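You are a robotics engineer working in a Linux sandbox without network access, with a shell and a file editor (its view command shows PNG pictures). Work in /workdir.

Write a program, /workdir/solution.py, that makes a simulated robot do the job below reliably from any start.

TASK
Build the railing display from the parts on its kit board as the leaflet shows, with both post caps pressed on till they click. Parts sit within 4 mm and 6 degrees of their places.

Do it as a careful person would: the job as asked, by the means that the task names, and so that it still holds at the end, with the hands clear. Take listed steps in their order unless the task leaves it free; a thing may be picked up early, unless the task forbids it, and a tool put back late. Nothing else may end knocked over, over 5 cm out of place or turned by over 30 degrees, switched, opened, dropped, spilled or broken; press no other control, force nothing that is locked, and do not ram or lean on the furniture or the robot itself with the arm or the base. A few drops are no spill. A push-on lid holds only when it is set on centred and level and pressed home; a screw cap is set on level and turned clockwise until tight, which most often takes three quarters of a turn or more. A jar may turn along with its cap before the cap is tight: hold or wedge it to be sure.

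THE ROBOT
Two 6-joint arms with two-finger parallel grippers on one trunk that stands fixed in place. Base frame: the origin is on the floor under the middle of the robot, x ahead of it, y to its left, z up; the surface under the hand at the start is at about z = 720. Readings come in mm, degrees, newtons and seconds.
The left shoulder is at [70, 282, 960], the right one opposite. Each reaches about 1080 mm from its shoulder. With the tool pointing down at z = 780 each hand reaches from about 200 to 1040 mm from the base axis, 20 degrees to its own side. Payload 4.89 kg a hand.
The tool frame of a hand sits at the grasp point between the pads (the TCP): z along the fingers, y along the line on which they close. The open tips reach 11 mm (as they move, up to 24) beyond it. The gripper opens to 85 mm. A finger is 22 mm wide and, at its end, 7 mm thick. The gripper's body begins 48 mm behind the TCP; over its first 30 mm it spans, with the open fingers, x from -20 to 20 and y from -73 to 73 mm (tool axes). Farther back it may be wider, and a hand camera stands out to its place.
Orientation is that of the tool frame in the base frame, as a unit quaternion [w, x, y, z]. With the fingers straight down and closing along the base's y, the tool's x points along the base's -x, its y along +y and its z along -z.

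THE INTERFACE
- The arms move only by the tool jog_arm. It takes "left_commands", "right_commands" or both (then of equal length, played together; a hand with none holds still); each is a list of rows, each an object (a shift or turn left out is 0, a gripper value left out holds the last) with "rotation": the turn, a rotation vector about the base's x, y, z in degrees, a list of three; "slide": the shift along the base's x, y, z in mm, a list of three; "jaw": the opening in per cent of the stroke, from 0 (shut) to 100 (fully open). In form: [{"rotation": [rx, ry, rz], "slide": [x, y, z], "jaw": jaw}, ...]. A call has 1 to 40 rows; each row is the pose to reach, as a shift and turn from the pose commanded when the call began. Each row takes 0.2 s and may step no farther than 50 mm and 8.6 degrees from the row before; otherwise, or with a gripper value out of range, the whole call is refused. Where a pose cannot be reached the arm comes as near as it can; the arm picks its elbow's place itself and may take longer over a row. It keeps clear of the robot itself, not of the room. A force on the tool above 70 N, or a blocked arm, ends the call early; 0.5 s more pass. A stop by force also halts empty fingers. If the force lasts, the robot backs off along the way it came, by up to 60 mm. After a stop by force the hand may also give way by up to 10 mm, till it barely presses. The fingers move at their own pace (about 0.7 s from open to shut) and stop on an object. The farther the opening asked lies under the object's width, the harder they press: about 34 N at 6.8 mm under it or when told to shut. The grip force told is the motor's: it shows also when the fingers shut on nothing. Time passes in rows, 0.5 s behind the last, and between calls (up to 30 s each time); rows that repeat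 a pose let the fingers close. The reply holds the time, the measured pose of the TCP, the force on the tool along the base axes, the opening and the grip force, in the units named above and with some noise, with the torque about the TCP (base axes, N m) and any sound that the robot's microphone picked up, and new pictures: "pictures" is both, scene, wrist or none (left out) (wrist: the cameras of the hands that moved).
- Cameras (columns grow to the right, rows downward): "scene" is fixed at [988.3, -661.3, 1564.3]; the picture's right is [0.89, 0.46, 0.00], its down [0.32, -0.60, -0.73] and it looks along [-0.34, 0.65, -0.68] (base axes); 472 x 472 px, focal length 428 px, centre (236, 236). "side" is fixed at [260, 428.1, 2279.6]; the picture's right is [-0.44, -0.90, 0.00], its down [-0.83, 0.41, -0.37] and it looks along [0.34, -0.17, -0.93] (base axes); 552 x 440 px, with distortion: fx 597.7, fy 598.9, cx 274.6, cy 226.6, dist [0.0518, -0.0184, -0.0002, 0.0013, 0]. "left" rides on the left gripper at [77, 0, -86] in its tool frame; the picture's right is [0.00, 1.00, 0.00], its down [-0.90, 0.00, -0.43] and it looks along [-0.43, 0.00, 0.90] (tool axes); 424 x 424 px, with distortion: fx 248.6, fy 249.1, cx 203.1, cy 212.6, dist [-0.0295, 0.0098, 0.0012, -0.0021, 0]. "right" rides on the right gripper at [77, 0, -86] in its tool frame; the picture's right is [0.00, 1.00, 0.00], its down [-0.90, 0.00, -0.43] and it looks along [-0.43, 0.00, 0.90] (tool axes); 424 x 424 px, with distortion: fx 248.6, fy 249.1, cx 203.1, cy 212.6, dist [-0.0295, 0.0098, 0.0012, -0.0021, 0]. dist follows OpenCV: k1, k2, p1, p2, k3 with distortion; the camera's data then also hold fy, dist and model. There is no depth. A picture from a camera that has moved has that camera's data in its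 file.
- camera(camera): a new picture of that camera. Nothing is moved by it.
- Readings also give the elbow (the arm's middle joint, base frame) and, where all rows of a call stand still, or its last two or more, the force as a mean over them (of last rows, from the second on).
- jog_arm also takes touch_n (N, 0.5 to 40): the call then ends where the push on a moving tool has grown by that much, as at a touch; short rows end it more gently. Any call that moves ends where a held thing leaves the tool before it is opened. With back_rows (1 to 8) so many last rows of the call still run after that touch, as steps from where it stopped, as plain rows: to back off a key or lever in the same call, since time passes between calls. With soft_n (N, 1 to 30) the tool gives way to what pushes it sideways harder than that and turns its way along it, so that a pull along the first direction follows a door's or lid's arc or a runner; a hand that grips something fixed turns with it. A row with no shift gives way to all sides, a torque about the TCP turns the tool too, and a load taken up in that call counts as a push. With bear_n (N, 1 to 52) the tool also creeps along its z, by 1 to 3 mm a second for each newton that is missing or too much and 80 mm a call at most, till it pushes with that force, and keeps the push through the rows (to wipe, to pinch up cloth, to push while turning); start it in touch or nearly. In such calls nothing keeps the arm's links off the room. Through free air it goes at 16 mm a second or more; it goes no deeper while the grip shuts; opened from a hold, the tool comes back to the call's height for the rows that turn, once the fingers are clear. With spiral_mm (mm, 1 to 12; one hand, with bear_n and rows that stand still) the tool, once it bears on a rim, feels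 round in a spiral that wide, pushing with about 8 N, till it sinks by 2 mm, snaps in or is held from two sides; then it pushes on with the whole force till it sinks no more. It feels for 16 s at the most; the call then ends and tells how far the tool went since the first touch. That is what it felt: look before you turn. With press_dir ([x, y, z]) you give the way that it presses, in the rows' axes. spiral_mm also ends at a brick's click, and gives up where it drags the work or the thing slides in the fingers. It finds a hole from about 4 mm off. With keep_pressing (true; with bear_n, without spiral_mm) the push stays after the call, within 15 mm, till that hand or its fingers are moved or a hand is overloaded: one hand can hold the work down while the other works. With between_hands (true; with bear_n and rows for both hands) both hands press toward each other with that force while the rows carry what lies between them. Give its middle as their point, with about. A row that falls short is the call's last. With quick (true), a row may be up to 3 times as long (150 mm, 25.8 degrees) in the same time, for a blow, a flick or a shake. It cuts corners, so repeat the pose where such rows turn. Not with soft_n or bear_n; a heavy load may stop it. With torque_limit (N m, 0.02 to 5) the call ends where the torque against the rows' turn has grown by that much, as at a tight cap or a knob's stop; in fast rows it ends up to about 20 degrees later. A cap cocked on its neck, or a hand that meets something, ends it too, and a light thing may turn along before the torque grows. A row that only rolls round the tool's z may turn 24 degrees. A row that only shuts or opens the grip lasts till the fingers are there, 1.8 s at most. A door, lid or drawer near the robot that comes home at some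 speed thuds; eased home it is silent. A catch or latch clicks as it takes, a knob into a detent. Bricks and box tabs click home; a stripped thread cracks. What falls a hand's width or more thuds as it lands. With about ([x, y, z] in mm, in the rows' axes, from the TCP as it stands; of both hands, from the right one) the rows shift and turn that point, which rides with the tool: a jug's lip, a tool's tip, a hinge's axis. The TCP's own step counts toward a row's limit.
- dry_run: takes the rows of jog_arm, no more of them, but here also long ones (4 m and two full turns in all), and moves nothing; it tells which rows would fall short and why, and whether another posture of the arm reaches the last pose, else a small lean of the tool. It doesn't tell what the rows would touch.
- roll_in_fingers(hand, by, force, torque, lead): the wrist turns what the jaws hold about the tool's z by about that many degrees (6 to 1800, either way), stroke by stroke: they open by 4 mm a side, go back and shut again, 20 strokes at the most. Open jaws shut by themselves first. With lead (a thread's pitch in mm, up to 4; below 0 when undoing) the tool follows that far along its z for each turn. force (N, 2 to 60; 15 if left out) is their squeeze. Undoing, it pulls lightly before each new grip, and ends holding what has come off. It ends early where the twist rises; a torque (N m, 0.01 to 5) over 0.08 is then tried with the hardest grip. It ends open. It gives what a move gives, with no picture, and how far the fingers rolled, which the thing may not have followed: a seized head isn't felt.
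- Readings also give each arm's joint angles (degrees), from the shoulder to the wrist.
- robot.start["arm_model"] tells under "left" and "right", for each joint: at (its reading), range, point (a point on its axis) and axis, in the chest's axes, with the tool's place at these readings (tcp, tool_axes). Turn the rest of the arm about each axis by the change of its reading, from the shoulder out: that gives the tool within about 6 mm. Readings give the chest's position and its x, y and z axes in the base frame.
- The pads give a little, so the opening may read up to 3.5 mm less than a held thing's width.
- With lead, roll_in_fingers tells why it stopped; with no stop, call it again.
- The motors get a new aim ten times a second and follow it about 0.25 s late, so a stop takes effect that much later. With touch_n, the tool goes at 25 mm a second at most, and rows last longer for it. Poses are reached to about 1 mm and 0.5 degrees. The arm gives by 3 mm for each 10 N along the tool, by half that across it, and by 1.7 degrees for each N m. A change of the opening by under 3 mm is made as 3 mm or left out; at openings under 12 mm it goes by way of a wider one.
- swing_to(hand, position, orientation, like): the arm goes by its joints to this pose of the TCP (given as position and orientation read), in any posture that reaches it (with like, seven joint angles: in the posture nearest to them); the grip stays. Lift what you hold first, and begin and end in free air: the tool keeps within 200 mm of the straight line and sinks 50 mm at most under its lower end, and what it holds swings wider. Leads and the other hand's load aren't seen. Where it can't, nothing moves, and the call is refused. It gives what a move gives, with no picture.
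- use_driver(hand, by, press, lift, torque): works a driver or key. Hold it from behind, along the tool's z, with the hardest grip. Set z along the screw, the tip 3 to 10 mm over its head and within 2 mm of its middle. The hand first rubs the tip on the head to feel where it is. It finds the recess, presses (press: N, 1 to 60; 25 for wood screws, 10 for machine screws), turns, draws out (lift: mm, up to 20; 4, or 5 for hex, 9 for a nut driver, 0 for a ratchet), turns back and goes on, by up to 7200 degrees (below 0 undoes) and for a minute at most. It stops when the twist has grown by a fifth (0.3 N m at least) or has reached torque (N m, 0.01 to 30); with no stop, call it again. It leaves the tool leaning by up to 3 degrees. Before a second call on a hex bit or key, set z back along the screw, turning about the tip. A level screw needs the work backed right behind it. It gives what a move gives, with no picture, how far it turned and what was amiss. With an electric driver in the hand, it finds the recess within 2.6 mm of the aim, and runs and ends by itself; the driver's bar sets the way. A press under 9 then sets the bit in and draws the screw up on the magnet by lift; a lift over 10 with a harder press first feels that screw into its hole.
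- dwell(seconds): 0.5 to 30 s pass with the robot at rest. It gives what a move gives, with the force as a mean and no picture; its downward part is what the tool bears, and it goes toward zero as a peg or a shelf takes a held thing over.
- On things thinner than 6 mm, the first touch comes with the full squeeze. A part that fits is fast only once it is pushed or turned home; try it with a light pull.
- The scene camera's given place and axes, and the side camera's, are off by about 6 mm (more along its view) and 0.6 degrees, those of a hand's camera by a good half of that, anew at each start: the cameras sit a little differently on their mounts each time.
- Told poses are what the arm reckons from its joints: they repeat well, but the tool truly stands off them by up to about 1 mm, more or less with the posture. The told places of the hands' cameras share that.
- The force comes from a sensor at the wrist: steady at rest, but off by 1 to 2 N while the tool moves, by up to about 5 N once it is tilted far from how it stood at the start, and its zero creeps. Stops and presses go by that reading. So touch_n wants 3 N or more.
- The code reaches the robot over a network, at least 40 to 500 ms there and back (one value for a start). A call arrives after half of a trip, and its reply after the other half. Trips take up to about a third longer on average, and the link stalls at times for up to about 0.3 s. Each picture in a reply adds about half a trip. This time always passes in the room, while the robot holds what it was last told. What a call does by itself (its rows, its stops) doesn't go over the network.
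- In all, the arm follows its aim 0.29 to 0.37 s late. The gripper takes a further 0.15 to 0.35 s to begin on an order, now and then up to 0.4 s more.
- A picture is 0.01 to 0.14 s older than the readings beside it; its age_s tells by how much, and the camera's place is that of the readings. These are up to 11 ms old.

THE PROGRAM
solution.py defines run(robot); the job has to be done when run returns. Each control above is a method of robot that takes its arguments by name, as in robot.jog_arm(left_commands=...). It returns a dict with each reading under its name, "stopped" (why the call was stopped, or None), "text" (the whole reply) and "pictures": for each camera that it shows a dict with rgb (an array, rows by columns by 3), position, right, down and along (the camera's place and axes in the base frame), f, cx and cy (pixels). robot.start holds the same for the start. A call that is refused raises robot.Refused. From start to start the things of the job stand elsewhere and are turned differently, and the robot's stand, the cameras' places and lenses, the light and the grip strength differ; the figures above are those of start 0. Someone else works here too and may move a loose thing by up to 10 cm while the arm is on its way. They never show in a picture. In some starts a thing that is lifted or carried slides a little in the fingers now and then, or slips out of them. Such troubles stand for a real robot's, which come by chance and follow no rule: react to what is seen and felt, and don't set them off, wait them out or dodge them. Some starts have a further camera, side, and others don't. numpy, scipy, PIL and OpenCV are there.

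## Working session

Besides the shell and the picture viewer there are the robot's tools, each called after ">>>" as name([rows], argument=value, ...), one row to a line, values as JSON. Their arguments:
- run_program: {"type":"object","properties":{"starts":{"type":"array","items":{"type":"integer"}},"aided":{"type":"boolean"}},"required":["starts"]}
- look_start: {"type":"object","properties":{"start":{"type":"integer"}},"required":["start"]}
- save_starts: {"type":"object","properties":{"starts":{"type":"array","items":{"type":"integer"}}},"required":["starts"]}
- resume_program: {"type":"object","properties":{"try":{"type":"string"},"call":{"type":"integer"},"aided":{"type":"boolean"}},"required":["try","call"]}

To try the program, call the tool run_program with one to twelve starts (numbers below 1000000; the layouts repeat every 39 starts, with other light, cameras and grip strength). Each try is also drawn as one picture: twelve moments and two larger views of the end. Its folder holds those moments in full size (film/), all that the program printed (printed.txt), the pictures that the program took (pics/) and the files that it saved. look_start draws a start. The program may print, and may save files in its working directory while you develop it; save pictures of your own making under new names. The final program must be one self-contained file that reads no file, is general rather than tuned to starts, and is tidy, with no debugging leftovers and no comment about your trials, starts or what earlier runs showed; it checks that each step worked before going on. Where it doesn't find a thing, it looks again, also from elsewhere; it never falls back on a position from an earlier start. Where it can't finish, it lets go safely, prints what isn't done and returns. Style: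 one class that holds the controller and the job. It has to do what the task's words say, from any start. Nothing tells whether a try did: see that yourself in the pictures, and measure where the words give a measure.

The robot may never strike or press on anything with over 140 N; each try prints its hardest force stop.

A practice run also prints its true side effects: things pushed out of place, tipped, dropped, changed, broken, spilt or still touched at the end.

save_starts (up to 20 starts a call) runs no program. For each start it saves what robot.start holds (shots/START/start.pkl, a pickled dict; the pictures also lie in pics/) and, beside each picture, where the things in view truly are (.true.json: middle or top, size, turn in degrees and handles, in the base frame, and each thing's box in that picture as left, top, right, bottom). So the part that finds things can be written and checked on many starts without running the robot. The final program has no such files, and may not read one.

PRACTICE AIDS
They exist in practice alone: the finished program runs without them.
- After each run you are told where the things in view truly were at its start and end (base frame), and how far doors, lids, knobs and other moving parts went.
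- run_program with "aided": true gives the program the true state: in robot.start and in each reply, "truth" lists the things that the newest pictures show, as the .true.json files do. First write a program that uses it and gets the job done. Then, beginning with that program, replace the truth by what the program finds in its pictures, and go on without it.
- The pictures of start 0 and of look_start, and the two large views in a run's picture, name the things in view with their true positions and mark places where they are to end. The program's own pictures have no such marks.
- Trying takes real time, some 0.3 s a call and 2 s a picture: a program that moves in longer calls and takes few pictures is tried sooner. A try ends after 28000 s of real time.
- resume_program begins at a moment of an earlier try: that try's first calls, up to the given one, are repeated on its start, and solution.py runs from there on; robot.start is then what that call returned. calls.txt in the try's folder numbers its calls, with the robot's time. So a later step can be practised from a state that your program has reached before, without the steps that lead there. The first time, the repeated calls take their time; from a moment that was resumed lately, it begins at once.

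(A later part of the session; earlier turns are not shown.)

```bash
cd /workdir && cat src/f_job.py
```

```text
from e_plan import *  # BUILD


# ---------------------------------------------------------------------------- the job

PARKED = {"left": pose((520, 450, 1100), DOWN), "right": pose((480, -400, 1150), DOWN)}
# Where the hands look from: the TCP in site axes, its heading and its forward pitch.
SURVEY = {"left": [(-90, -100, 340, -35, 15), (-140, 130, 340, 0, 0), (-70, 170, 330, 45, 20), (-10, 390, 330, 70, 0),
                   (-130, 480, 330, 0, 0), (-50, 510, 320, -70, 5)],
          "right": [(-140, -480, 380, 0, 0), (-90, -400, 380, -70, 5), (-60, -530, 380, 75, 0), (10, -420, 360, 10, 20),
                    (-130, -230, 350, 0, 5), (-40, -170, 350, 20, 30)]}
IN_HAND = np.array([6, 0.8, 6, 0.6, 7, 0.6])
ATTEMPTS, EXCHANGE_COST = 8, 3.0


class RailingBuilder:
    """Drives the arms and the cameras through the steps of the leaflet."""

    def __init__(self, robot):
        self.robot, self.reading = robot, robot.start
        self.mounts = {camera: Record(pose=np.eye(4)) for camera in (*HANDS, "scene")}
        self.pine = dict.fromkeys(self.mounts, PINE_TINT)
        self.steps, self.base, self.things = leaflet(), None, []
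        self.load, self.grip = dict.fromkeys(HANDS), dict.fromkeys(HANDS)

    # ------------------------------------------------------------------------ where things are

    @property
    def site(self):
        return self.base.pose

    def tool(self, hand):
        w, x, y, z = self.reading[hand + "_orientation"]
        return pose(self.reading[hand + "_position"], Rotation.from_quat([x, y, z, w]).as_matrix())

    def joints(self, hand):
        return np.delete(self.reading[hand + "_joint angles"], 2)

    def opening(self, hand):
        return float(np.clip(self.reading[hand + "_grip_width"], 0, STROKE))

    def gripper(self, hand):
        return gripper_solids(self.opening(hand), self.opening(hand))

    def arm(self, hand):
        return np.concatenate([placed(self.tool(hand), self.gripper(hand)), link_solids(hand, self.joints(hand))])

    def others(self, *excepted):
        """The base, and after it all parts but the given ones."""
        return [self.base] + [thing for thing in self.things if not any(thing is other for other in excepted)]

    def scenery(self, *excepted):
        return np.concatenate([placed(self.site, ROOM), solids_of(self.others(*excepted))])

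    def obstacles(self, hand):
        """All that a hand must keep clear of, with extra room round the other arm."""
        arm = self.arm(OTHER[hand])
        arm[:, 15] += 15
        return np.concatenate([self.scenery(self.load[hand]), arm])

    def loose(self, model=None):
        return [thing for thing in self.things
                if not thing.seated and not thing.holder and (model is None or thing.shape is model)]

    def missing(self):
        names = [step.shape.name for step in self.steps]
        for thing in self.things:
            names.remove(thing.shape.name)
        return [MODELS[name] for name in names]

    def forget(self, thing):
        self.things = self.others(thing)[1:]

    # ------------------------------------------------------------------------ moving

    def jog(self, hand, rows, **options):
        """One call of the arm; afterwards the load is where the hand is, unless it has been lost."""
        self.reading = self.robot.jog_arm(**{hand + "_commands": rows}, **options)
        thing = self.load[hand]
        if thing:
            thing.pose = self.tool(hand) @ self.grip[hand]
            if self.opening(hand) < thing.shape.size[1] - 6:
                self.load[hand] = None
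                self.forget(thing)
                raise RuntimeError(f"the {thing.shape.name} slipped out of the fingers")
        return self.reading["stopped"]

    def play(self, hand, tools, **options):
        """Takes the tool through the poses and tells why it stopped short, if it did."""
        for first in range(0, len(tools), 40):
            twists = [twist_between(self.tool(hand), tool).tolist() for tool in tools[first:first + 40]]
            stopped = self.jog(hand, [{"slide": twist[:3], "rotation": twist[3:]} for twist in twists], **options)
            if stopped:
                return stopped
        return None

    def slide(self, hand, tool, step=20, **options):
        return self.play(hand, straight(self.tool(hand), tool, step), **options)

    def set_jaw(self, hand, opening):
        self.jog(hand, [{"jaw": 100 * opening / STROKE}])

    def route(self, hand, tool, more=np.zeros((0, 16))):
        joints, room = solve_arm(hand, tool)
        body = self.gripper(hand)
        if self.load[hand]:
            body = np.concatenate([body, placed(self.grip[hand], self.load[hand].shape.solids)])
        obstacles = np.concatenate([self.obstacles(hand), more])
        return plan_travel(hand, self.joints(hand), joints, body, obstacles) if room > -8 else None

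    def follow(self, hand, route):
        if route is None:
            raise RuntimeError(f"there is no clear way for the {hand} hand")
        rows = np.concatenate([eased_rows(hand, start, end) for start, end in zip(route, route[1:])])
        stopped = self.play(hand, rows)
        if not stopped and norm(twist_between(self.tool(hand), rows[-1])) > 2.5:
            stopped = self.slide(hand, rows[-1])
        if stopped or norm(twist_between(self.tool(hand), rows[-1])) > 5:
            raise RuntimeError(f"the {hand} hand fell short: {stopped}")

    def travel(self, hand, tool):
        self.follow(hand, self.route(hand, tool))

    def park(self, hand):
        if norm(twist_between(self.tool(hand), PARKED[hand])) > 10:
            self.travel(hand, PARKED[hand])

    # ------------------------------------------------------------------------ looking

    def view(self, camera, picture=None):
        """A new picture, ready for fitting."""
        picture = picture or self.robot.camera(camera=camera)["pictures"][camera]
        robot = np.concatenate([self.arm(hand)[:8 if hand == camera else None] for hand in HANDS])
        view = make_view(picture, camera, self.mounts[camera], robot)
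        if self.base:
            balance(view, self.site, solids_of(self.others(), "shade"), self.pine[camera])
            self.pine[camera] = view.pine
        return view

    def look_at(self, hand, points, distance, apart, more=np.zeros((0, 16))):
        """Moves a free hand to where its camera sees the points, and not along the directions in apart."""
        target = points.mean(0)
        tools, eyes = viewpoints(target, distance + np.array([0, 70, 150]))
        joints, room = solve_arm(hand, tools)
        tools, eyes, joints = tools[room > 5], eyes[room > 5], joints[room > 5]
        obstacles = np.concatenate([self.obstacles(hand), more])
        free = clearance(hand, tools, self.gripper(hand), obstacles, TRAVEL_MARGINS + 12) > 0
        tools, eyes, joints = tools[free], eyes[free], joints[free]
        screens = np.concatenate([solids_of(self.others(), "shade"), placed(self.site, ROOM), self.arm(OTHER[hand])])
        rays = unit(target - eyes)
        costs = (3 * np.mean([hidden(eyes, point, screens) for point in points], 0) + norm(eyes - target, axis=1) / 250
                 + np.abs(joints - self.joints(hand)).max(1) / 250 + np.abs(angle_between(rays, -UP) - 40) / 60
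                 + sum(np.maximum(rays @ unit(ray), 0) ** 4 for ray in apart))
        for best in costs.argsort()[:4]:
            route = self.route(hand, tools[best], more[:0])
            if route:
                self.follow(hand, route)
                return self.view(hand)
        return None

    def find_base(self):
        """Finds the base in the first pictures or, failing that, with the hands held out elsewhere."""
        views = [self.view(camera, self.robot.start["pictures"].get(camera)) for camera in self.mounts]
        for place in ((640, 230, 1130), (640, 430, 1130), (560, 60, 1150), None):
            base = search_base(views)
            if base.support > 0.55:
                self.base = base
                return
            if place:
                self.slide("left", pose(place, DOWN), 30)
                views = [self.view(camera) for camera in self.mounts]
        raise RuntimeError("the display's base is nowhere to be seen")

    def survey(self, shift=(0, 0, 0), turn=0):
        """Pictures of the whole table from both hands, which stay above all that may stand on it."""
        unseen = placed(self.site, block((*TABLE_LOW, 0), (*TABLE_HIGH, 245))[None])
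        views = []
        for hand in HANDS:
            self.park(OTHER[hand])
            self.set_jaw(hand, STROKE)
            for *place, heading, pitch in SURVEY[hand]:
                tool = self.site @ pose(np.add(place, shift), rot("z", heading + turn) @ rot("y", -pitch) @ DOWN)
                homeward = unit((np.diag(MIRROR[hand])[:3] * SHOULDER - tool[:3, 3]) * (1, 1, 0))
                tools = pose(np.outer(np.arange(0, 400, 10), homeward)) @ tool
                tool = tools[(solve_arm(hand, tools)[1] > 6).argmax()]
                route = self.route(hand, tool, unseen) or self.route(hand, tool)
                if route:
                    self.follow(hand, route)
                    pads = make_thing(pad_shape(self.opening(hand)), self.tool(hand))
                    views.append(self.view(hand))
                    views[-1].pads, pads.views = pads, views[-1:]
        return views

    def calibrate(self, views, reaches):
        """Fits the base, the parts and the cameras' mounts together."""
        unknowns = [free_pose(self.base, RESTING * (1, 1, 5, 1, 1, 1))]
        unknowns += [free_pose(thing, LOOSE) for thing in self.things]
        errors = [unknown(self.mounts[hand], "pose", MOUNT_ERROR, (0, 0, 0)) for hand in HANDS]
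        errors += [unknown(view, "drift", ARM_ERROR, view.told[:3, 3]) for view in views]
        for error in errors:
            error.start = np.eye(4)
        fit(views, self.others() + [view.pads for view in views], unknowns + errors, [], reaches)

    def take_stock(self):
        """Finds the base and every part, and calibrates the hand cameras on them."""
        self.find_base()
        views = self.survey()
        self.calibrate(views, COARSE_TO_FINE)
        self.search(views)
        self.calibrate(views, FINE)
        if self.missing():
            self.find_missing()

    def search(self, views, **stretch):
        """Adds to the known parts those missing ones that the pictures show."""
        for y in HOLES:
            if "baluster" in [model.name for model in self.missing()]:
                frame = self.site @ pose((*RACK_MIDDLE + (0, y), 0))
                thing = best_fit(views, BALUSTER, [frame], self.others(), np.array([2, 2, 0.5, 1, 1, 1]), FINE)
                if merit(thing) > 0.55 and thing.seen > 40 and clash(thing, self.site, self.things) < 30:
                    self.things.append(thing)
        self.things += search(self.missing(), views, self.site, self.others(), **stretch)

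    def find_missing(self, near=None):
        """Looks for lost parts: first round the given place, then all over the table, from changing places."""
        if near is not None:
            spot = np.clip(apply(inverse(self.site), near)[:2], TABLE_LOW + 40, TABLE_HIGH - 40)
            points = apply(self.site, circle(90, 30, spot, 8))
            unseen = placed(self.site, block((*spot - 200, 0), (*spot + 200, 230))[None])
            hand = "left" if spot[1] > -200 else "right"
            self.park(OTHER[hand])
            self.set_jaw(hand, STROKE)
            views = []
            for _ in range(3):
                views += filter(None, [self.look_at(hand, points, 370, [view.told[:3, 2] for view in views], unseen)])
            self.search(views, low=np.maximum(spot - 220, TABLE_LOW - 20), high=np.minimum(spot + 220, TABLE_HIGH))
        for shift, turn in (((30, -40, 0), 25), ((-30, 40, 20), -25)):
            if self.missing():
                views = self.survey(shift, turn)
                self.review(views)
                self.search(views)

    def review(self, views, sigma=np.array([2, 2, 1, 1.5, 1.5, 2])):
        """Fits the loose parts anew, and strikes off those that are no longer where they were."""
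        gone = []
        for thing in self.loose():
            check = best_fit(views, thing.shape, [thing.pose], self.others(thing), sigma, (6, 4, 3, 2))
            if check.seen > 50 and merit(check) < 0.3:
                self.forget(thing)
                gone.append(thing)
            elif check.seen > 50 and merit(check) > TRUSTED:
                thing.pose = check.pose
        return gone

    def measure(self, views, thing, belief):
        """Fits a part together with the seated ones, so that errors of the arms and cameras cancel."""
        near = [other for other in self.others(thing)[1:] if other.seated]
        unknowns = [belief] + [free_pose(other, NEARLY) for other in near]
        unknowns += [unknown(view, "drift", ARM_ERROR, view.told[:3, 3]) for view in views]
        fit(views, [thing, self.base, *near], unknowns, self.others(thing, *near)[1:], FINE)

    def measure_grip(self, hand, views):
        """Finds out how the load sits in the fingers."""
        thing, tool = self.load[hand], self.tool(hand)
        others = self.others(thing)

        def belief(item):
            return free_pose(item, IN_HAND, tool[:3, :3], apply(inverse(item.pose), tool[:3, 3] + 8 * tool[:3, 2]))

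        def fitted(twist):
            rival = make_thing(thing.shape, tool @ nudge(self.grip[hand], np.array(twist, float), 8 * UP))
            fit(views, [rival], [belief(rival)], others)
            return rival

        best = fitted(np.zeros(6))
        if merit(best) < 0.55:
            slips = [(x, 0, z, 0, turn, 0) for x, z, turn in product((-8, 0, 8), (-8, 0, 8), (-24, -12, 0, 12, 24))]
            best = max([best, *map(fitted, slips)], key=evidence)
        if merit(best) > 0.35:
            thing.pose = best.pose
            self.measure(views, thing, belief(thing))
            self.grip[hand] = inverse(tool) @ thing.pose

    # ------------------------------------------------------------------------ choosing

    def ways(self, step):
        return [way_poses(seat(step, self.site), self.site, way) for way in step.ways]

    def stage_values(self, step, obstacles):
        """Places to set a part down, what each costs to go on from, and what each grasp costs to go on with."""
        model, grasps = step.shape, grasps_of(step.shape.name)
        frames = stages(model, self.site, obstacles)
        onward = np.array([grasp_costs(hand, model, grasps, self.ways(step), obstacles, True).costs for hand in HANDS])
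        table = np.array([[grasp_costs(hand, model, grasps, [lifted(frame)], obstacles).costs for hand in HANDS]
                          for frame in frames]).reshape(len(frames), *onward.shape)
        for _ in range(3):
            values = (table + grasps.costs + onward).min((1, 2)) + EXCHANGE_COST
            onward = np.minimum(onward, (table + values[:, None, None]).min(0, initial=np.inf))
        return frames, values, onward

    def choose_pick(self, step):
        """The part, the hand and the grasp that do a step most easily, with set-downs only where needed."""
        model, grasps = step.shape, grasps_of(step.shape.name)
        picks = [(thing, index, grasp_costs(hand, model, grasps, [lifted(thing.pose)], self.scenery(thing)))
                 for thing in self.loose(model) for index, hand in enumerate(HANDS)]
        obstacles = self.scenery(*self.loose(model))

        def cheapest(onward):
            totals = np.array([pick.costs + grasps.costs + onward[index] + index for _, index, pick in picks])
            row, grasp = np.unravel_index(totals.argmin(), totals.shape)
            thing, index, pick = picks[row]
            return totals.min(), thing, HANDS[index], pick.twin[grasp] @ grasps.frames[grasp]

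        cost, *choice = cheapest([grasp_costs(hand, model, grasps, self.ways(step), obstacles, True).costs for hand in HANDS])
        if cost == np.inf:
            cost, *choice = cheapest(self.stage_values(step, self.scenery())[2])
        if cost == np.inf:
            raise RuntimeError(f"no hand can take the {model.name} where it lies")
        return choice

    def present_costs(self, hand, ways, flips):
        """The cost of taking the load along the best of the ways as it is held, and that way's poses."""
        thing, frame = self.load[hand], inverse(self.grip[hand])
        grasp = Record(frames=frame[None], contacts=frame[None, :3, 3], spreads=np.array([9.0]))
        rating = grasp_costs(hand, thing.shape, grasp, ways, self.scenery(thing), flips, 1.2)
        return rating.costs[0], ways[rating.way[0]], rating.twin[0]

    # ------------------------------------------------------------------------ handling

    def pick(self, thing, hand, grasp):
        """Takes a part, after a last look at it, and lifts it."""
        narrow, wide = jaw_widths(thing.shape)
        back = pose((0, 0, -BACK_OFF))
        self.park(OTHER[hand])
        self.set_jaw(hand, wide)
        self.travel(hand, thing.pose @ grasp @ back)
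        gone = self.review([self.view(hand)])
        if gone:
            self.find_missing(middle_of(gone[0]))
            raise RuntimeError(f"the {gone[0].shape.name} had been moved")
        tool = thing.pose @ grasp
        self.slide(hand, tool @ pose((0, 0, -BACK_OFF + 15)))
        if self.slide(hand, tool, 5, touch_n=6):
            self.slide(hand, tool @ back)
            raise RuntimeError(f"the fingers met something on their way to the {thing.shape.name}")
        self.set_jaw(hand, narrow - 10 if narrow > 22 else 0)
        if not -4.5 < self.opening(hand) - narrow < 3:
            self.set_jaw(hand, wide)
            self.slide(hand, tool @ back)
            self.forget(thing)
            self.find_missing(middle_of(thing))
            raise RuntimeError(f"the fingers missed the {thing.shape.name}")
        self.load[hand], self.grip[hand], thing.holder, thing.seated = thing, inverse(grasp), hand, False
        self.slide(hand, pose(45 * UP) @ self.tool(hand), 10)
        self.measure_grip(hand, [self.view(hand)])

    def carry(self, hand, frame, step=20, **options):
        """Moves the load straight to a pose."""
        path = straight(self.load[hand].pose, frame, step)
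        return self.play(hand, path @ inverse(self.grip[hand]), **options)

    def release(self, hand):
        thing = self.load[hand]
        self.load[hand] = thing.holder = None
        self.set_jaw(hand, jaw_widths(thing.shape)[1])
        self.slide(hand, self.tool(hand) @ pose((0, 0, -BACK_OFF)), 12)

    def relabel(self, hand, twin):
        """Swaps the load's axes for an equal set, so that it has to go to the way's poses themselves."""
        self.grip[hand] = self.grip[hand] @ inverse(twin)
        self.load[hand].pose = self.tool(hand) @ self.grip[hand]

    def set_down(self, hand, step):
        """Puts the load where a better grasp can take it."""
        thing = self.load[hand]
        frames, values, _ = self.stage_values(step, self.scenery(thing))
        options = [self.present_costs(hand, [lifted(frame)], False) for frame in frames]
        totals = values + [option[0] for option in options]
        if not np.isfinite(totals).any():
            raise RuntimeError(f"there is no place to set the {thing.shape.name} down")
        _, (frame, above), twin = options[totals.argmin()]
        self.relabel(hand, twin)
        self.travel(hand, above @ inverse(self.grip[hand]))
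        self.measure_grip(hand, [self.view(hand)])
        self.carry(hand, pose(8 * UP) @ frame)
        self.carry(hand, pose(-3 * UP) @ frame, 1.5, touch_n=4)
        self.release(hand)
        thing.pose = frame

    def lower(self, hand, step, start, end):
        """Lowers the load by touch, slowly at both ends, and tells how far above the end it stays."""
        length = norm(start[:3, 3] - end[:3, 3])
        heights = [length]
        while heights[-1] > -1.5:
            heights.append(heights[-1] - (1.8 if heights[-1] < 5 or heights[-1] > length - 14 else 5))
        frames = end @ pose(np.outer(heights[1:], UP))
        self.play(hand, frames @ inverse(self.grip[hand]), touch_n=step.push)
        return (self.load[hand].pose[:3, 3] - end[:3, 3]) @ end[:3, 2]

    def insert(self, hand, step, way):
        """Takes the load along its way into its place, watched by the other hand."""
        thing, watcher = self.load[hand], OTHER[hand]
        index = next(i for i, other in enumerate(self.ways(step)) if np.allclose(other, way))
        self.travel(hand, way[-1] @ inverse(self.grip[hand]))
        tools = np.concatenate([way @ inverse(self.grip[hand]), [way[0] @ inverse(self.grip[hand]) @ pose((0, 0, -BACK_OFF))]])
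        swept = np.concatenate([placed(tools, self.gripper(hand)), link_solids(hand, solve_arm(hand, tools)[0]),
                                placed(way, thing.shape.solids)], 1).reshape(-1, 16)
        swept[:, 15] += 15
        points = apply(way[1], ring(*thing.shape.size[:2] / 2, 0))
        points = np.concatenate([points, apply(way[0], ring(*thing.shape.size[:2] / 2, thing.shape.size[2] / 2))])
        own_ray = points.mean(0) - apply(tools[1], CAMERA_PLACE)
        watching = self.look_at(watcher, points, 130 + 0.6 * thing.shape.size.max(), [own_ray, -own_ray], swept)

        def look():
            return [self.view(camera) for camera in (hand, watcher) if watching or camera == hand]

        for stop in range(len(way) - 1, 0, -1):
            if stop < len(way) - 1:
                self.carry(hand, way[stop], 12)
            self.measure_grip(hand, look())
            way = self.ways(step)[index]
            self.carry(hand, way[stop], 12)
        left = self.lower(hand, step, way[1], way[0])
        if left > 2.5:
            raise RuntimeError(f"the {thing.shape.name} is stuck {left:.1f} mm above its place")
        if step.shape is CAP:
            self.jog(hand, [{}] * 10, bear_n=36, press_dir=[0, 0, -1])
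        self.release(hand)
        thing.pose, thing.seated, step.thing = seat(step, self.site), True, thing
        self.measure(look(), thing, free_pose(thing, np.array([2, 2, 3, 1.5, 1.5, 2])))

    def complete(self, step):
        for _ in range(ATTEMPTS):
            try:
                if not any(self.load.values()):
                    if not self.loose(step.shape):
                        self.find_missing()
                    self.pick(*self.choose_pick(step))
                hand = next(hand for hand in HANDS if self.load[hand])
                cost, way, twin = self.present_costs(hand, self.ways(step), True)
                if cost == np.inf:
                    self.set_down(hand, step)
                else:
                    self.relabel(hand, twin)
                    self.insert(hand, step, way)
                    return
            except RuntimeError as trouble:
                print(f"{step.shape.name}: {trouble}")
                if any(self.load.values()):
                    raise
        raise RuntimeError(f"the {step.shape.name} could not be put in")

    def build(self):
        self.take_stock()
        for step in self.steps:
            self.complete(step)
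        for hand in HANDS:
            self.park(hand)


def run(robot):
    RailingBuilder(robot).build()
```

```bash
cd /workdir && cat dev/dbg.py dev/replay.py dev/pt.py dev/st.py tools.py build.py solution.py; ls runs; ls runs/007_start0 | head -50; cat runs/007_start0/log.txt | cut -c1-260 | tail -50
```

```text
"""Development wrapper: logs, saves state."""
import os
os.environ.setdefault('OMP_NUM_THREADS','1'); os.environ.setdefault('OPENBLAS_NUM_THREADS','1')
import sys,time,pickle,traceback; sys.path[:0]=['/workdir','/workdir/src','/workdir/dev']
import f_job
from f_job import *
cv2.setNumThreads(1)
np.set_printoptions(precision=1,suppress=True,linewidth=200)
NM={'black post cap':'cap','bracketed post sleeve':'sleeve','cedar hand rail':'hand rail','silver guide rail':'guide rail','white bottom rail':'bottom rail','white rail support':'support','white trim collar':'collar','black baluster':'baluster'}
def log(*a):
    with open('log.txt','a') as f: print(*a,file=f)
class Tap:
    def __init__(s,r): s.r=r; s.start=r.start; s.Refused=r.Refused; s.n=0; s.truth=r.start.get('truth'); s.pics=[]; s.tape=[]
    def jog_arm(s,**k):
        rep=s.r.jog_arm(**k); s.n+=1; h='left' if 'left_commands' in k else 'right'; s.tape.append(('jog',k,{a:b for a,b in rep.items() if a!='truth'}))
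        o={a:b for a,b in k.items() if 'commands' not in a}; rows=k[h+'_commands']
        extra=[l for l in rep['text'].split('\n') if not l.startswith(('left','right','t:','chest'))]
        log('   #%d t%.0f %s n%d %s%s p%s f%s w%.1f'%(s.n,rep['t'],h[0],len(rows),o or '',' jaw%.0f'%(rows[0]['jaw']*.85) if 'jaw' in rows[0] else '',np.array(rep[h+'_position']),np.array(rep[h+'_force']),rep[h+'_grip_width']),rep['stopped'] or '',' | '.join(extra)[:300])
        return rep
    def camera(s,**k):
        rep=s.r.camera(**k); s.n+=1; s.truth=rep.get('truth'); s.tape.append(('cam',k,rep)); return rep
class Dbg(RailingBuilder):
    def __init__(s,r): super().__init__(Tap(r)); s.t0=time.time(); s.c0=time.process_time(); s.k=0
    def terr(s,th):
        T=[t for t in s.robot.truth or [] if NM.get(t['name'])==th.shape.name]
        if not T: return ''
        c=apply(th.pose,th.shape.middle+([9,0,0] if th.shape is SLEEVE else 0)); t=min(T,key=lambda t:norm(c-t['centre']))
        return 'vs truth %s yaw %.1f/%d tilt %.1f/%d'%(c-t['centre'],np.degrees(np.arctan2(th.pose[1,0],th.pose[0,0])),t['yaw'],angle_between(th.pose[:3,2],UP),t['tilt'])
    def desc(s,th): return '%s at %s sup %.2f tint %.2f seen %d %s'%(th.shape.name,apply(inverse(s.site),middle_of(th)),th.support,th.tint,th.seen,s.terr(th))
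    def view(s,camera,picture=None):
        picture=picture or s.robot.camera(camera=camera)['pictures'][camera]
        v=super().view(camera,picture); v.rgb=picture['rgb']; v.n=s.robot.n; return v
    def overlay(s,views,tag):
        ims=[]
        for v in views:
            im=np.ascontiguousarray(cv2.resize((255*(v.rgb[:424,:424]/255.)**.75).astype(np.uint8),None,fx=1.5,fy=1.5,interpolation=cv2.INTER_CUBIC))
            for _,t,e in edge_pairs([v],s.others(),[]):
                for p in (project(v,camera_pose(v),apply(t.pose,t.shape.points[e.index]))[0]+.5)*1.5: im[int(p[1]),int(p[0])]=(0,255,0) if not t.holder else (255,0,255)
            ims.append(im)
        while len(ims)>3 and len(ims)%3: ims.append(ims[0]*0)
        im=np.vstack([np.hstack(ims[j:j+3]) for j in range(0,len(ims),3)])
        cv2.imwrite('o%03d_%s.jpg'%(s.robot.n,tag),im[...,::-1],[1,92])
    def calibrate(s,views,reaches):
        super().calibrate(views,reaches)
        log('calib base',s.site[:3,3],'%.2f'%s.base.support,[twist_between(np.eye(4),s.mounts[h].pose) for h in HANDS],'pads %.2f'%np.mean([v.pads.support for v in views]))
    def search(s,views,**k):
        n=len(s.things); super().search(views,**k)
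        for th in s.things[n:]: log('  found',s.desc(th))
        log('  missing',[m.name for m in s.missing()],'cpu %.0f'%(time.process_time()-s.c0)); s.overlay(views,'search')
    def measure(s,views,thing,belief):
        P=thing.pose; super().measure(views,thing,belief)
        log(' measure #%d'%s.robot.n,s.desc(thing),'drift',[twist_between(np.eye(4),v.drift,v.told[:3,3])[:3] for v in views]); s.overlay(views,thing.shape.name.split()[0])
    def measure_grip(s,hand,views):
        g=s.grip[hand]; super().measure_grip(hand,views); log(' grip change',twist_between(g,s.grip[hand],apply(inverse(g),(0,0,8))))
    def review(s,views,**k):
        P={id(t):t.pose for t in s.loose()}; L=s.loose(); gone=super().review(views,**k)
        log(' review',[(t.shape.name[:3],twist_between(P[id(t)],t.pose,t.shape.middle)) for t in L if t.pose is not P[id(t)] and norm(twist_between(P[id(t)],t.pose,t.shape.middle))>1.2],'GONE' if gone else '',[t.shape.name for t in gone]); return gone
    def pick(s,thing,hand,grasp):
        log('PICK',hand,s.desc(thing),'grasp',grasp[:3,3],'z',(thing.pose@grasp)[:3,2],'x',(thing.pose@grasp)[:3,0]); super().pick(thing,hand,grasp)
    def set_down(s,*a): log('SETDOWN'); super().set_down(*a)
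    def complete(s,step):
        log('=== STEP',step.shape.name,step.goal[:3,3],'call',s.robot.n,'real %.0f cpu %.0f'%(time.time()-s.t0,time.process_time()-s.c0)); super().complete(step)
def go(robot,fn=None):
    b=Dbg(robot)
    try: (fn or Dbg.build)(b)
    except Exception: print(traceback.format_exc()[-700:]); log(traceback.format_exc())
    log('END real %.0f cpu %.0f'%(time.time()-b.t0,time.process_time()-b.c0))
    pickle.dump((robot.start,b.robot.tape),open('tape.pkl','wb'))
from dbg import *
class Replay:
    class Refused(Exception): pass
    def __init__(s,run):
        import glob
        s.start,s.tape=pickle.load(open(glob.glob('/workdir/runs/%s*/tape.pkl'%run)[0],'rb')); s.i=0
    def next(s,kind):
        k,a,rep=s.tape[s.i]; s.i+=1
        assert k==kind,(s.i,k,kind)
        return rep
    def jog_arm(s,**k): return s.next('jog')
    def camera(s,**k): return s.next('cam')
def views_of(b,run,first,last):
    R=Replay(run); V=[]
    for n,(k,a,rep) in enumerate(R.tape[:last],1):
        if k=='jog': b.reading=rep
        elif n>=first:
            h=a['camera']; v=b.view(h,rep['pictures'][h]); v.n=n; v.truth=rep.get('truth'); V.append(v)
            if h in HANDS: v.pads=make_thing(pad_shape(b.opening(h)),b.tool(h)); v.pads.views=[v]; v.tool=b.tool(h)
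    return V
from vt import *
from e_plan import *
def truth_things(i):
    T=truth(i); site=tsite(T); out=[make_thing(BASE,site)]
    for t in T:
        if t['name'] not in NM: continue
        m,P=tpose(t); c=np.array(t['centre'])
        if t['tilt']>2:
            if m is SLEEVE and t['tilt']<60: R=rot('x',t['tilt'])@rot('z',t['yaw'])
            elif t['tilt']>60: R=rot('z',t['yaw'])@rot('x',90)
            else: R=P[:3,:3]
            P=pose(c-R@(m.middle+([9,0,0] if m is SLEEVE else 0))+(UP*3 if t['tilt']<20 else 0),R)
        out.append(make_thing(m,P))
    return site,out
if __name__=='__main__':
  for n in GRIP_FACES: t0=time.time(); print(n,len(grasps_of(n).costs),'%.1f'%(time.time()-t0),end='; ')
  print()
  for i in map(int,sys.argv[1:]):
    site,things=truth_things(i); line='%d (%d,%d) '%(i,*site[:2,3]); t0=time.time()
    for step in leaflet():
        m=step.shape; G=grasps_of(m.name); goal=site@step.goal; best=(np.inf,); th=None; anyp=''
        for t in things:
            if t.shape is not m or t.seated: continue
            obst=np.concatenate([placed(site,ROOM),solids_of([o for o in things if o is not t])]); th=th or t
            for h in HANDS:
                put=best_ways(h,m,G,[(0 if s[2,2]>0 else 2,way_poses(goal,site,w)@s) for w in step.ways for s in m.symmetry],obst)
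                get=best_ways(h,m,G,lifting_ways(m,t.pose),obst)
                c=put[0]+get[0]+G.costs; k=c.argmin()
                anyp+=h[0]*int(np.isfinite(get[0]).any())+h[0].upper()*int(np.isfinite(put[0]).any())+' '
                if c[k]<best[0]: best=(c[k],h,t,G.frames[k])
        if best[0]<np.inf: th=best[2]; line+='%s:%s%.1f/%d '%(m.name[:3],best[1][0],best[0],angle_between(best[3][:3,2],-UP))
        else: line+='%s:NONE[%s] '%(m.name[:3],anyp)
        if th is None: th=make_thing(m,goal); things.append(th)
        th.pose=goal; th.seated=True
    print(line,'%.0fs'%(time.time()-t0),flush=True)
from vt import *
def survey(i,path=None,verbose=True):
    s=load(i); S=pickle.load(open(path or f'/workdir/runs/006_start{i}/shots.pkl','rb'))
    mounts={n:Record(pose=np.eye(4)) for n in s['pictures']}
    t0=time.time()
    base=search_base(start_views(s,mounts,('left','right','scene')))
    V=[make_view(p,p['hand'],mounts[p['hand']],robot_solids(p['tool'],p['w'],p['q'],p['hand'])) for p in S.values()]
    for v,p in zip(V,S.values()): v.rgb=p['rgb']
    last={h:PINE_TINT for h in HANDS}
    for v in V: balance(v,base.pose,solids_of([base],'shade'),last[v.hand]); last[v.hand]=v.pine
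    def adjust(things,reaches):
        U=[free_pose(t,RESTING*(1,1,5,1,1,1) if t is base else LOOSE) for t in things]
        for h in HANDS:
            u=unknown(mounts[h],'pose',MOUNT_ERROR,(0,0,0)); u.start=np.eye(4); U.append(u)
        for v in V:
            u=unknown(v,'drift',ARM_ERROR,v.told[:3,3]); u.start=np.eye(4); U.append(u)
        fit(V,things,U,[],reaches)
    adjust([base],COARSE_TO_FINE)
    TS=tsite(truth(i))
    site=base.pose; found=[base]
    for y in HOLES:
        b=make_thing(BALUSTER,site@pose((RACK_MIDDLE[0],RACK_MIDDLE[1]+y,0))); found.append(b)
    fit(V,found[1:],[free_pose(b,np.array([2,2,1,1,1,.1])) for b in found[1:]],[base],FINE)
    t0=time.time(); found+=search([SLEEVE,SLEEVE,HAND_RAIL,BOTTOM_RAIL,GUIDE_RAIL,COLLAR,COLLAR,CAP,CAP,SUPPORT],V,site,found); print(len(found)-6,'found %.1fs'%(time.time()-t0))
    adjust(found,FINE)
    print('base',twist_between(TS,base.pose),'%.2f'%base.support,[twist_between(np.eye(4),mounts[h].pose) for h in HANDS])
    T=[t for t in truth(i) if t['name'] in NM]
    for f in found[6:]:
        c=apply(f.pose,f.shape.middle+([9,0,0] if f.shape is SLEEVE else 0)); t=min((t for t in T if NM[t['name']] is f.shape),key=lambda t:norm(c-t['centre']),default=None)
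        if t is None: print(f.shape.name,'no truth',c); continue
        print('%-12s'%f.shape.name,c-t['centre'],'yaw %.1f/%d tilt %.1f/%d'%(np.degrees(np.arctan2(f.pose[1,0],f.pose[0,0])),t['yaw'],angle_between(f.pose[:3,2],UP),t['tilt']),'sup %.2f tint %.2f seen %d'%(f.support,f.tint,f.seen))
    return V,found,mounts
if __name__=='__main__':
    for i in map(int,sys.argv[1:]):
        V,found,mounts=survey(i)
        grid('st%d'%i,[draw(v,found,1.3,rgb=v.rgb) for v in [V[k] for k in (1,2,4,6,7,8)]],3)
import pickle, json, numpy as np, cv2
from PIL import Image
def load(s): return pickle.load(open(f'/workdir/shots/{s}/start.pkl','rb'))
def truth(s):
    import glob
    out=[]
    for f in glob.glob(f'/workdir/shots/{s}/pics/*.true.json'):
        for t in json.load(open(f))['things']:
            if not any(t['name']==o['name'] and t['centre']==o['centre'] for o in out): out.append(t)
    return sorted(out,key=lambda t:t['name'])
def up(im,k,interp=cv2.INTER_CUBIC): return cv2.resize(im,None,fx=k,fy=k,interpolation=interp)
def save(n,im): Image.fromarray(np.ascontiguousarray(im).astype(np.uint8)).save('/workdir/v/'+n+'.png')
def bright(im,g=0.6): return (255*(im/255.)**g).astype(np.uint8)
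def sheet(n,S,names,k=1.5,cols=3,g=0.7,crop=None):
    ims=[]
    for a in names:
        im=S[a]['rgb']
        if crop: im=im[crop[1]:crop[3],crop[0]:crop[2]]
        im=np.ascontiguousarray(up(bright(im,g),k)); cv2.putText(im,str(a),(5,20),0,0.7,(0,255,0),2); ims.append(im)
    while len(ims)%cols: ims.append(ims[0]*0)
    save(n,np.vstack([np.hstack(ims[j:j+cols]) for j in range(0,len(ims),cols)]))
import glob,sys
out=''
for f in sorted(glob.glob('/workdir/src/?_*.py')):
    t=''.join(l for l in open(f) if not l.rstrip().endswith('# BUILD')).strip('\n')
    out+=t+'\n\n\n'
open(sys.argv[1] if len(sys.argv)>1 else '/workdir/solution.py','w').write(out.rstrip('\n')+'\n')
import sys; sys.path.insert(0,'/workdir/dev')
from dbg import *
def run(robot): go(robot)
003_start0
004_start0
005_start0
006_start10
006_start2
006_start31
006_start37
007_start0
calls.txt
film
film.png
log.txt
o028_search.jpg
o037_collar.jpg
pics
printed.txt
solution.py
tape.pkl
  found baluster at [ -55.1 -417.4   72.8] sup 0.85 tint 0.71 seen 197 vs truth [ 0.2 -0.7 -1.4] yaw 0.1/-90 tilt 0.6/0
  found baluster at [ -55.3 -370.4   72.8] sup 0.83 tint 0.78 seen 164 vs truth [-0.1 -0.7 -1.4] yaw 0.1/-90 tilt 0.5/0
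  found baluster at [ -55.1 -323.2   72.8] sup 0.81 tint 0.69 seen 202 vs truth [ 0.1 -0.5 -1.5] yaw 0.1/-90 tilt 0.4/0
  found baluster at [ -55.  -276.2   72.7] sup 0.84 tint 0.75 seen 201 vs truth [ 0.1 -0.4 -1.7] yaw 0.1/-90 tilt 0.2/0
  found guide rail at [-150.2   -0.1   10.9] sup 0.89 tint 0.82 seen 417 vs truth [-0.5 -0.6 -1.8] yaw 90.1/-90 tilt 0.1/0
  found hand rail at [-145.1 -320.4   12.9] sup 0.87 tint 0.87 seen 157 vs truth [-0.  -0.9 -1.4] yaw 90.1/-90 tilt 0.1/0
  found sleeve at [ -70.2 -552.6   99.1] sup 0.84 tint 0.83 seen 637 vs truth [ 0.8 -0.7 -0.9] yaw 52.3/52 tilt 0.1/0
  found bottom rail at [-185.3  320.9   14.9] sup 0.84 tint 0.83 seen 616 vs truth [-0.9 -0.6 -2.2] yaw 84.5/-96 tilt 0.1/0
  found sleeve at [  74.9 -427.6  110.3] sup 0.83 tint 0.80 seen 1051 vs truth [ 0.5 -0.4 -0.9] yaw 165.6/166 tilt 0.1/0
  found support at [ 84.1 541.1  11.4] sup 0.82 tint 0.94 seen 288 vs truth [-0.8 -0.1 -2.2] yaw 0.1/157 tilt 0.1/0
  found collar at [-82.3 322.8   8.6] sup 0.73 tint 0.82 seen 520 vs truth [-1.  -0.6 -2.6] yaw 35.4/125 tilt 0.1/0
  found collar at [-66.2 480.    8.9] sup 0.72 tint 0.93 seen 484 vs truth [-1.1 -0.4 -2.5] yaw 63.6/-27 tilt 0.1/0
  found cap at [ 55.2 385.1  17.1] sup 0.66 tint 0.85 seen 339 vs truth [-0.5 -0.1 -2.3] yaw 5.1/-85 tilt 0.1/0
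  found cap at [ 71.1 277.1  17. ] sup 0.63 tint 0.89 seen 336 vs truth [-0.5 -0.1 -2.3] yaw 5.6/-85 tilt 0.1/0
  missing [] cpu 18
calib base [813.2 182.1 729.5] 0.78 [array([ 0.2,  4. , -0.9,  0.1,  0.4,  0. ]), array([ 1.2, -0.2,  2.2,  0.3,  0. ,  0.1])] pads 0.54
=== STEP collar [  0. 170.  28.] call 28 real 40 cpu 20
PICK left collar at [-66.1 480.4   8.4] sup 0.85 tint 0.92 seen 432 vs truth [-0.2 -0.5 -3. ] yaw 63.6/-27 tilt 0.3/0 grasp [-30.1   0.   22.4] z [ 0.2  0.5 -0.9] x [-0.4 -0.8 -0.5]
   #29 t81 r n23  p[ 479.4 -399.4 1149.4] f[ 0.8 -0.2  0.3] w85.2  
   #30 t82 l n1  jaw85 p[ 519.7  451.  1098.8] f[ 0.1 -0.1  0.1] w85.2  
   #31 t86 l n16  p[718.2 604.  811.1] f[-0.5  0.  -0.4] w85.2  
 review [('bot', array([-0.2,  1.9,  0.4,  0.1,  0.3, -0. ])), ('col', array([ 0.4,  1.7,  1. ,  0.2, -0.2, -0.1]))]  []
   #33 t88 l n1  p[721.7 612.5 798.6] f[-0.6 -0.7 -1.1] w85.2  
   #34 t91 l n11 {'touch_n': 6} p[733.6 637.1 750.8] f[-0.5  0.5 -0.7] w85.2  
   #35 t92 l n1  jaw64 p[733.6 637.2 751. ] f[-0.3  0.1 -0.2] w74.0  
   #36 t94 l n5  p[733.1 637.4 795.9] f[ 0.  -0.4 -1.5] w74.0  
 measure #37 collar at [-66.4 482.8  53.3] sup 0.69 tint 0.80 seen 105 vs truth [ 0.5  1.  -3.1] yaw 63.7/-27 tilt 0.3/0 drift [array([-0.1, -1.1, -0.8])]
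 grip change [-0.   0.2  0.9  0.2  0.2  0. ]
   #38 t99 l n17  p[783.3 351.3 900.4] f[ 0.2 -0.8 -1.3] w74.0  
Traceback (most recent call last):
  File "/workdir/dev/dbg.py", line 65, in go
    try: (fn or Dbg.build)(b)
         ~~~~~~~~~~~~~~~~~^^^
  File "/workdir/src/f_job.py", line 456, in build
    self.complete(step)
    ~~~~~~~~~~~~~^^^^^^
  File "/workdir/dev/dbg.py", line 62, in complete
    log('=== STEP',step.shape.name,step.goal[:3,3],'call',s.robot.n,'real %.0f cpu %.0f'%(time.time()-s.t0,time.process_time()-s.c0)); super().complete(step)
                                                                                                                                       ~~~~~~~~~~~~~~~~^^^^^^
  File "/workdir/src/f_job.py", line 445, in complete
    self.insert(hand, step, way)
    ~~~~~~~~~~~^^^^^^^^^^^^^^^^^
  File "/workdir/src/f_job.py", line 406, in insert
    swept = np.concatenate([placed(tools, self.gripper(hand)), link_solids(hand, solve_arm(hand, tools)[0]),
            ~~~~~~~~~~~~~~^^^^^^^^^^^^^^^^^^^^^^^^^^^^^^^^^^^^^^^^^^^^^^^^^^^^^^^^^^^^^^^^^^^^^^^^^^^^^^^^^^
ValueError: all the input array dimensions except for the concatenation axis must match exactly, but along dimension 0, the array at index 0 has size 3 and the array at index 2 has size 2

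END real 53 cpu 20
```

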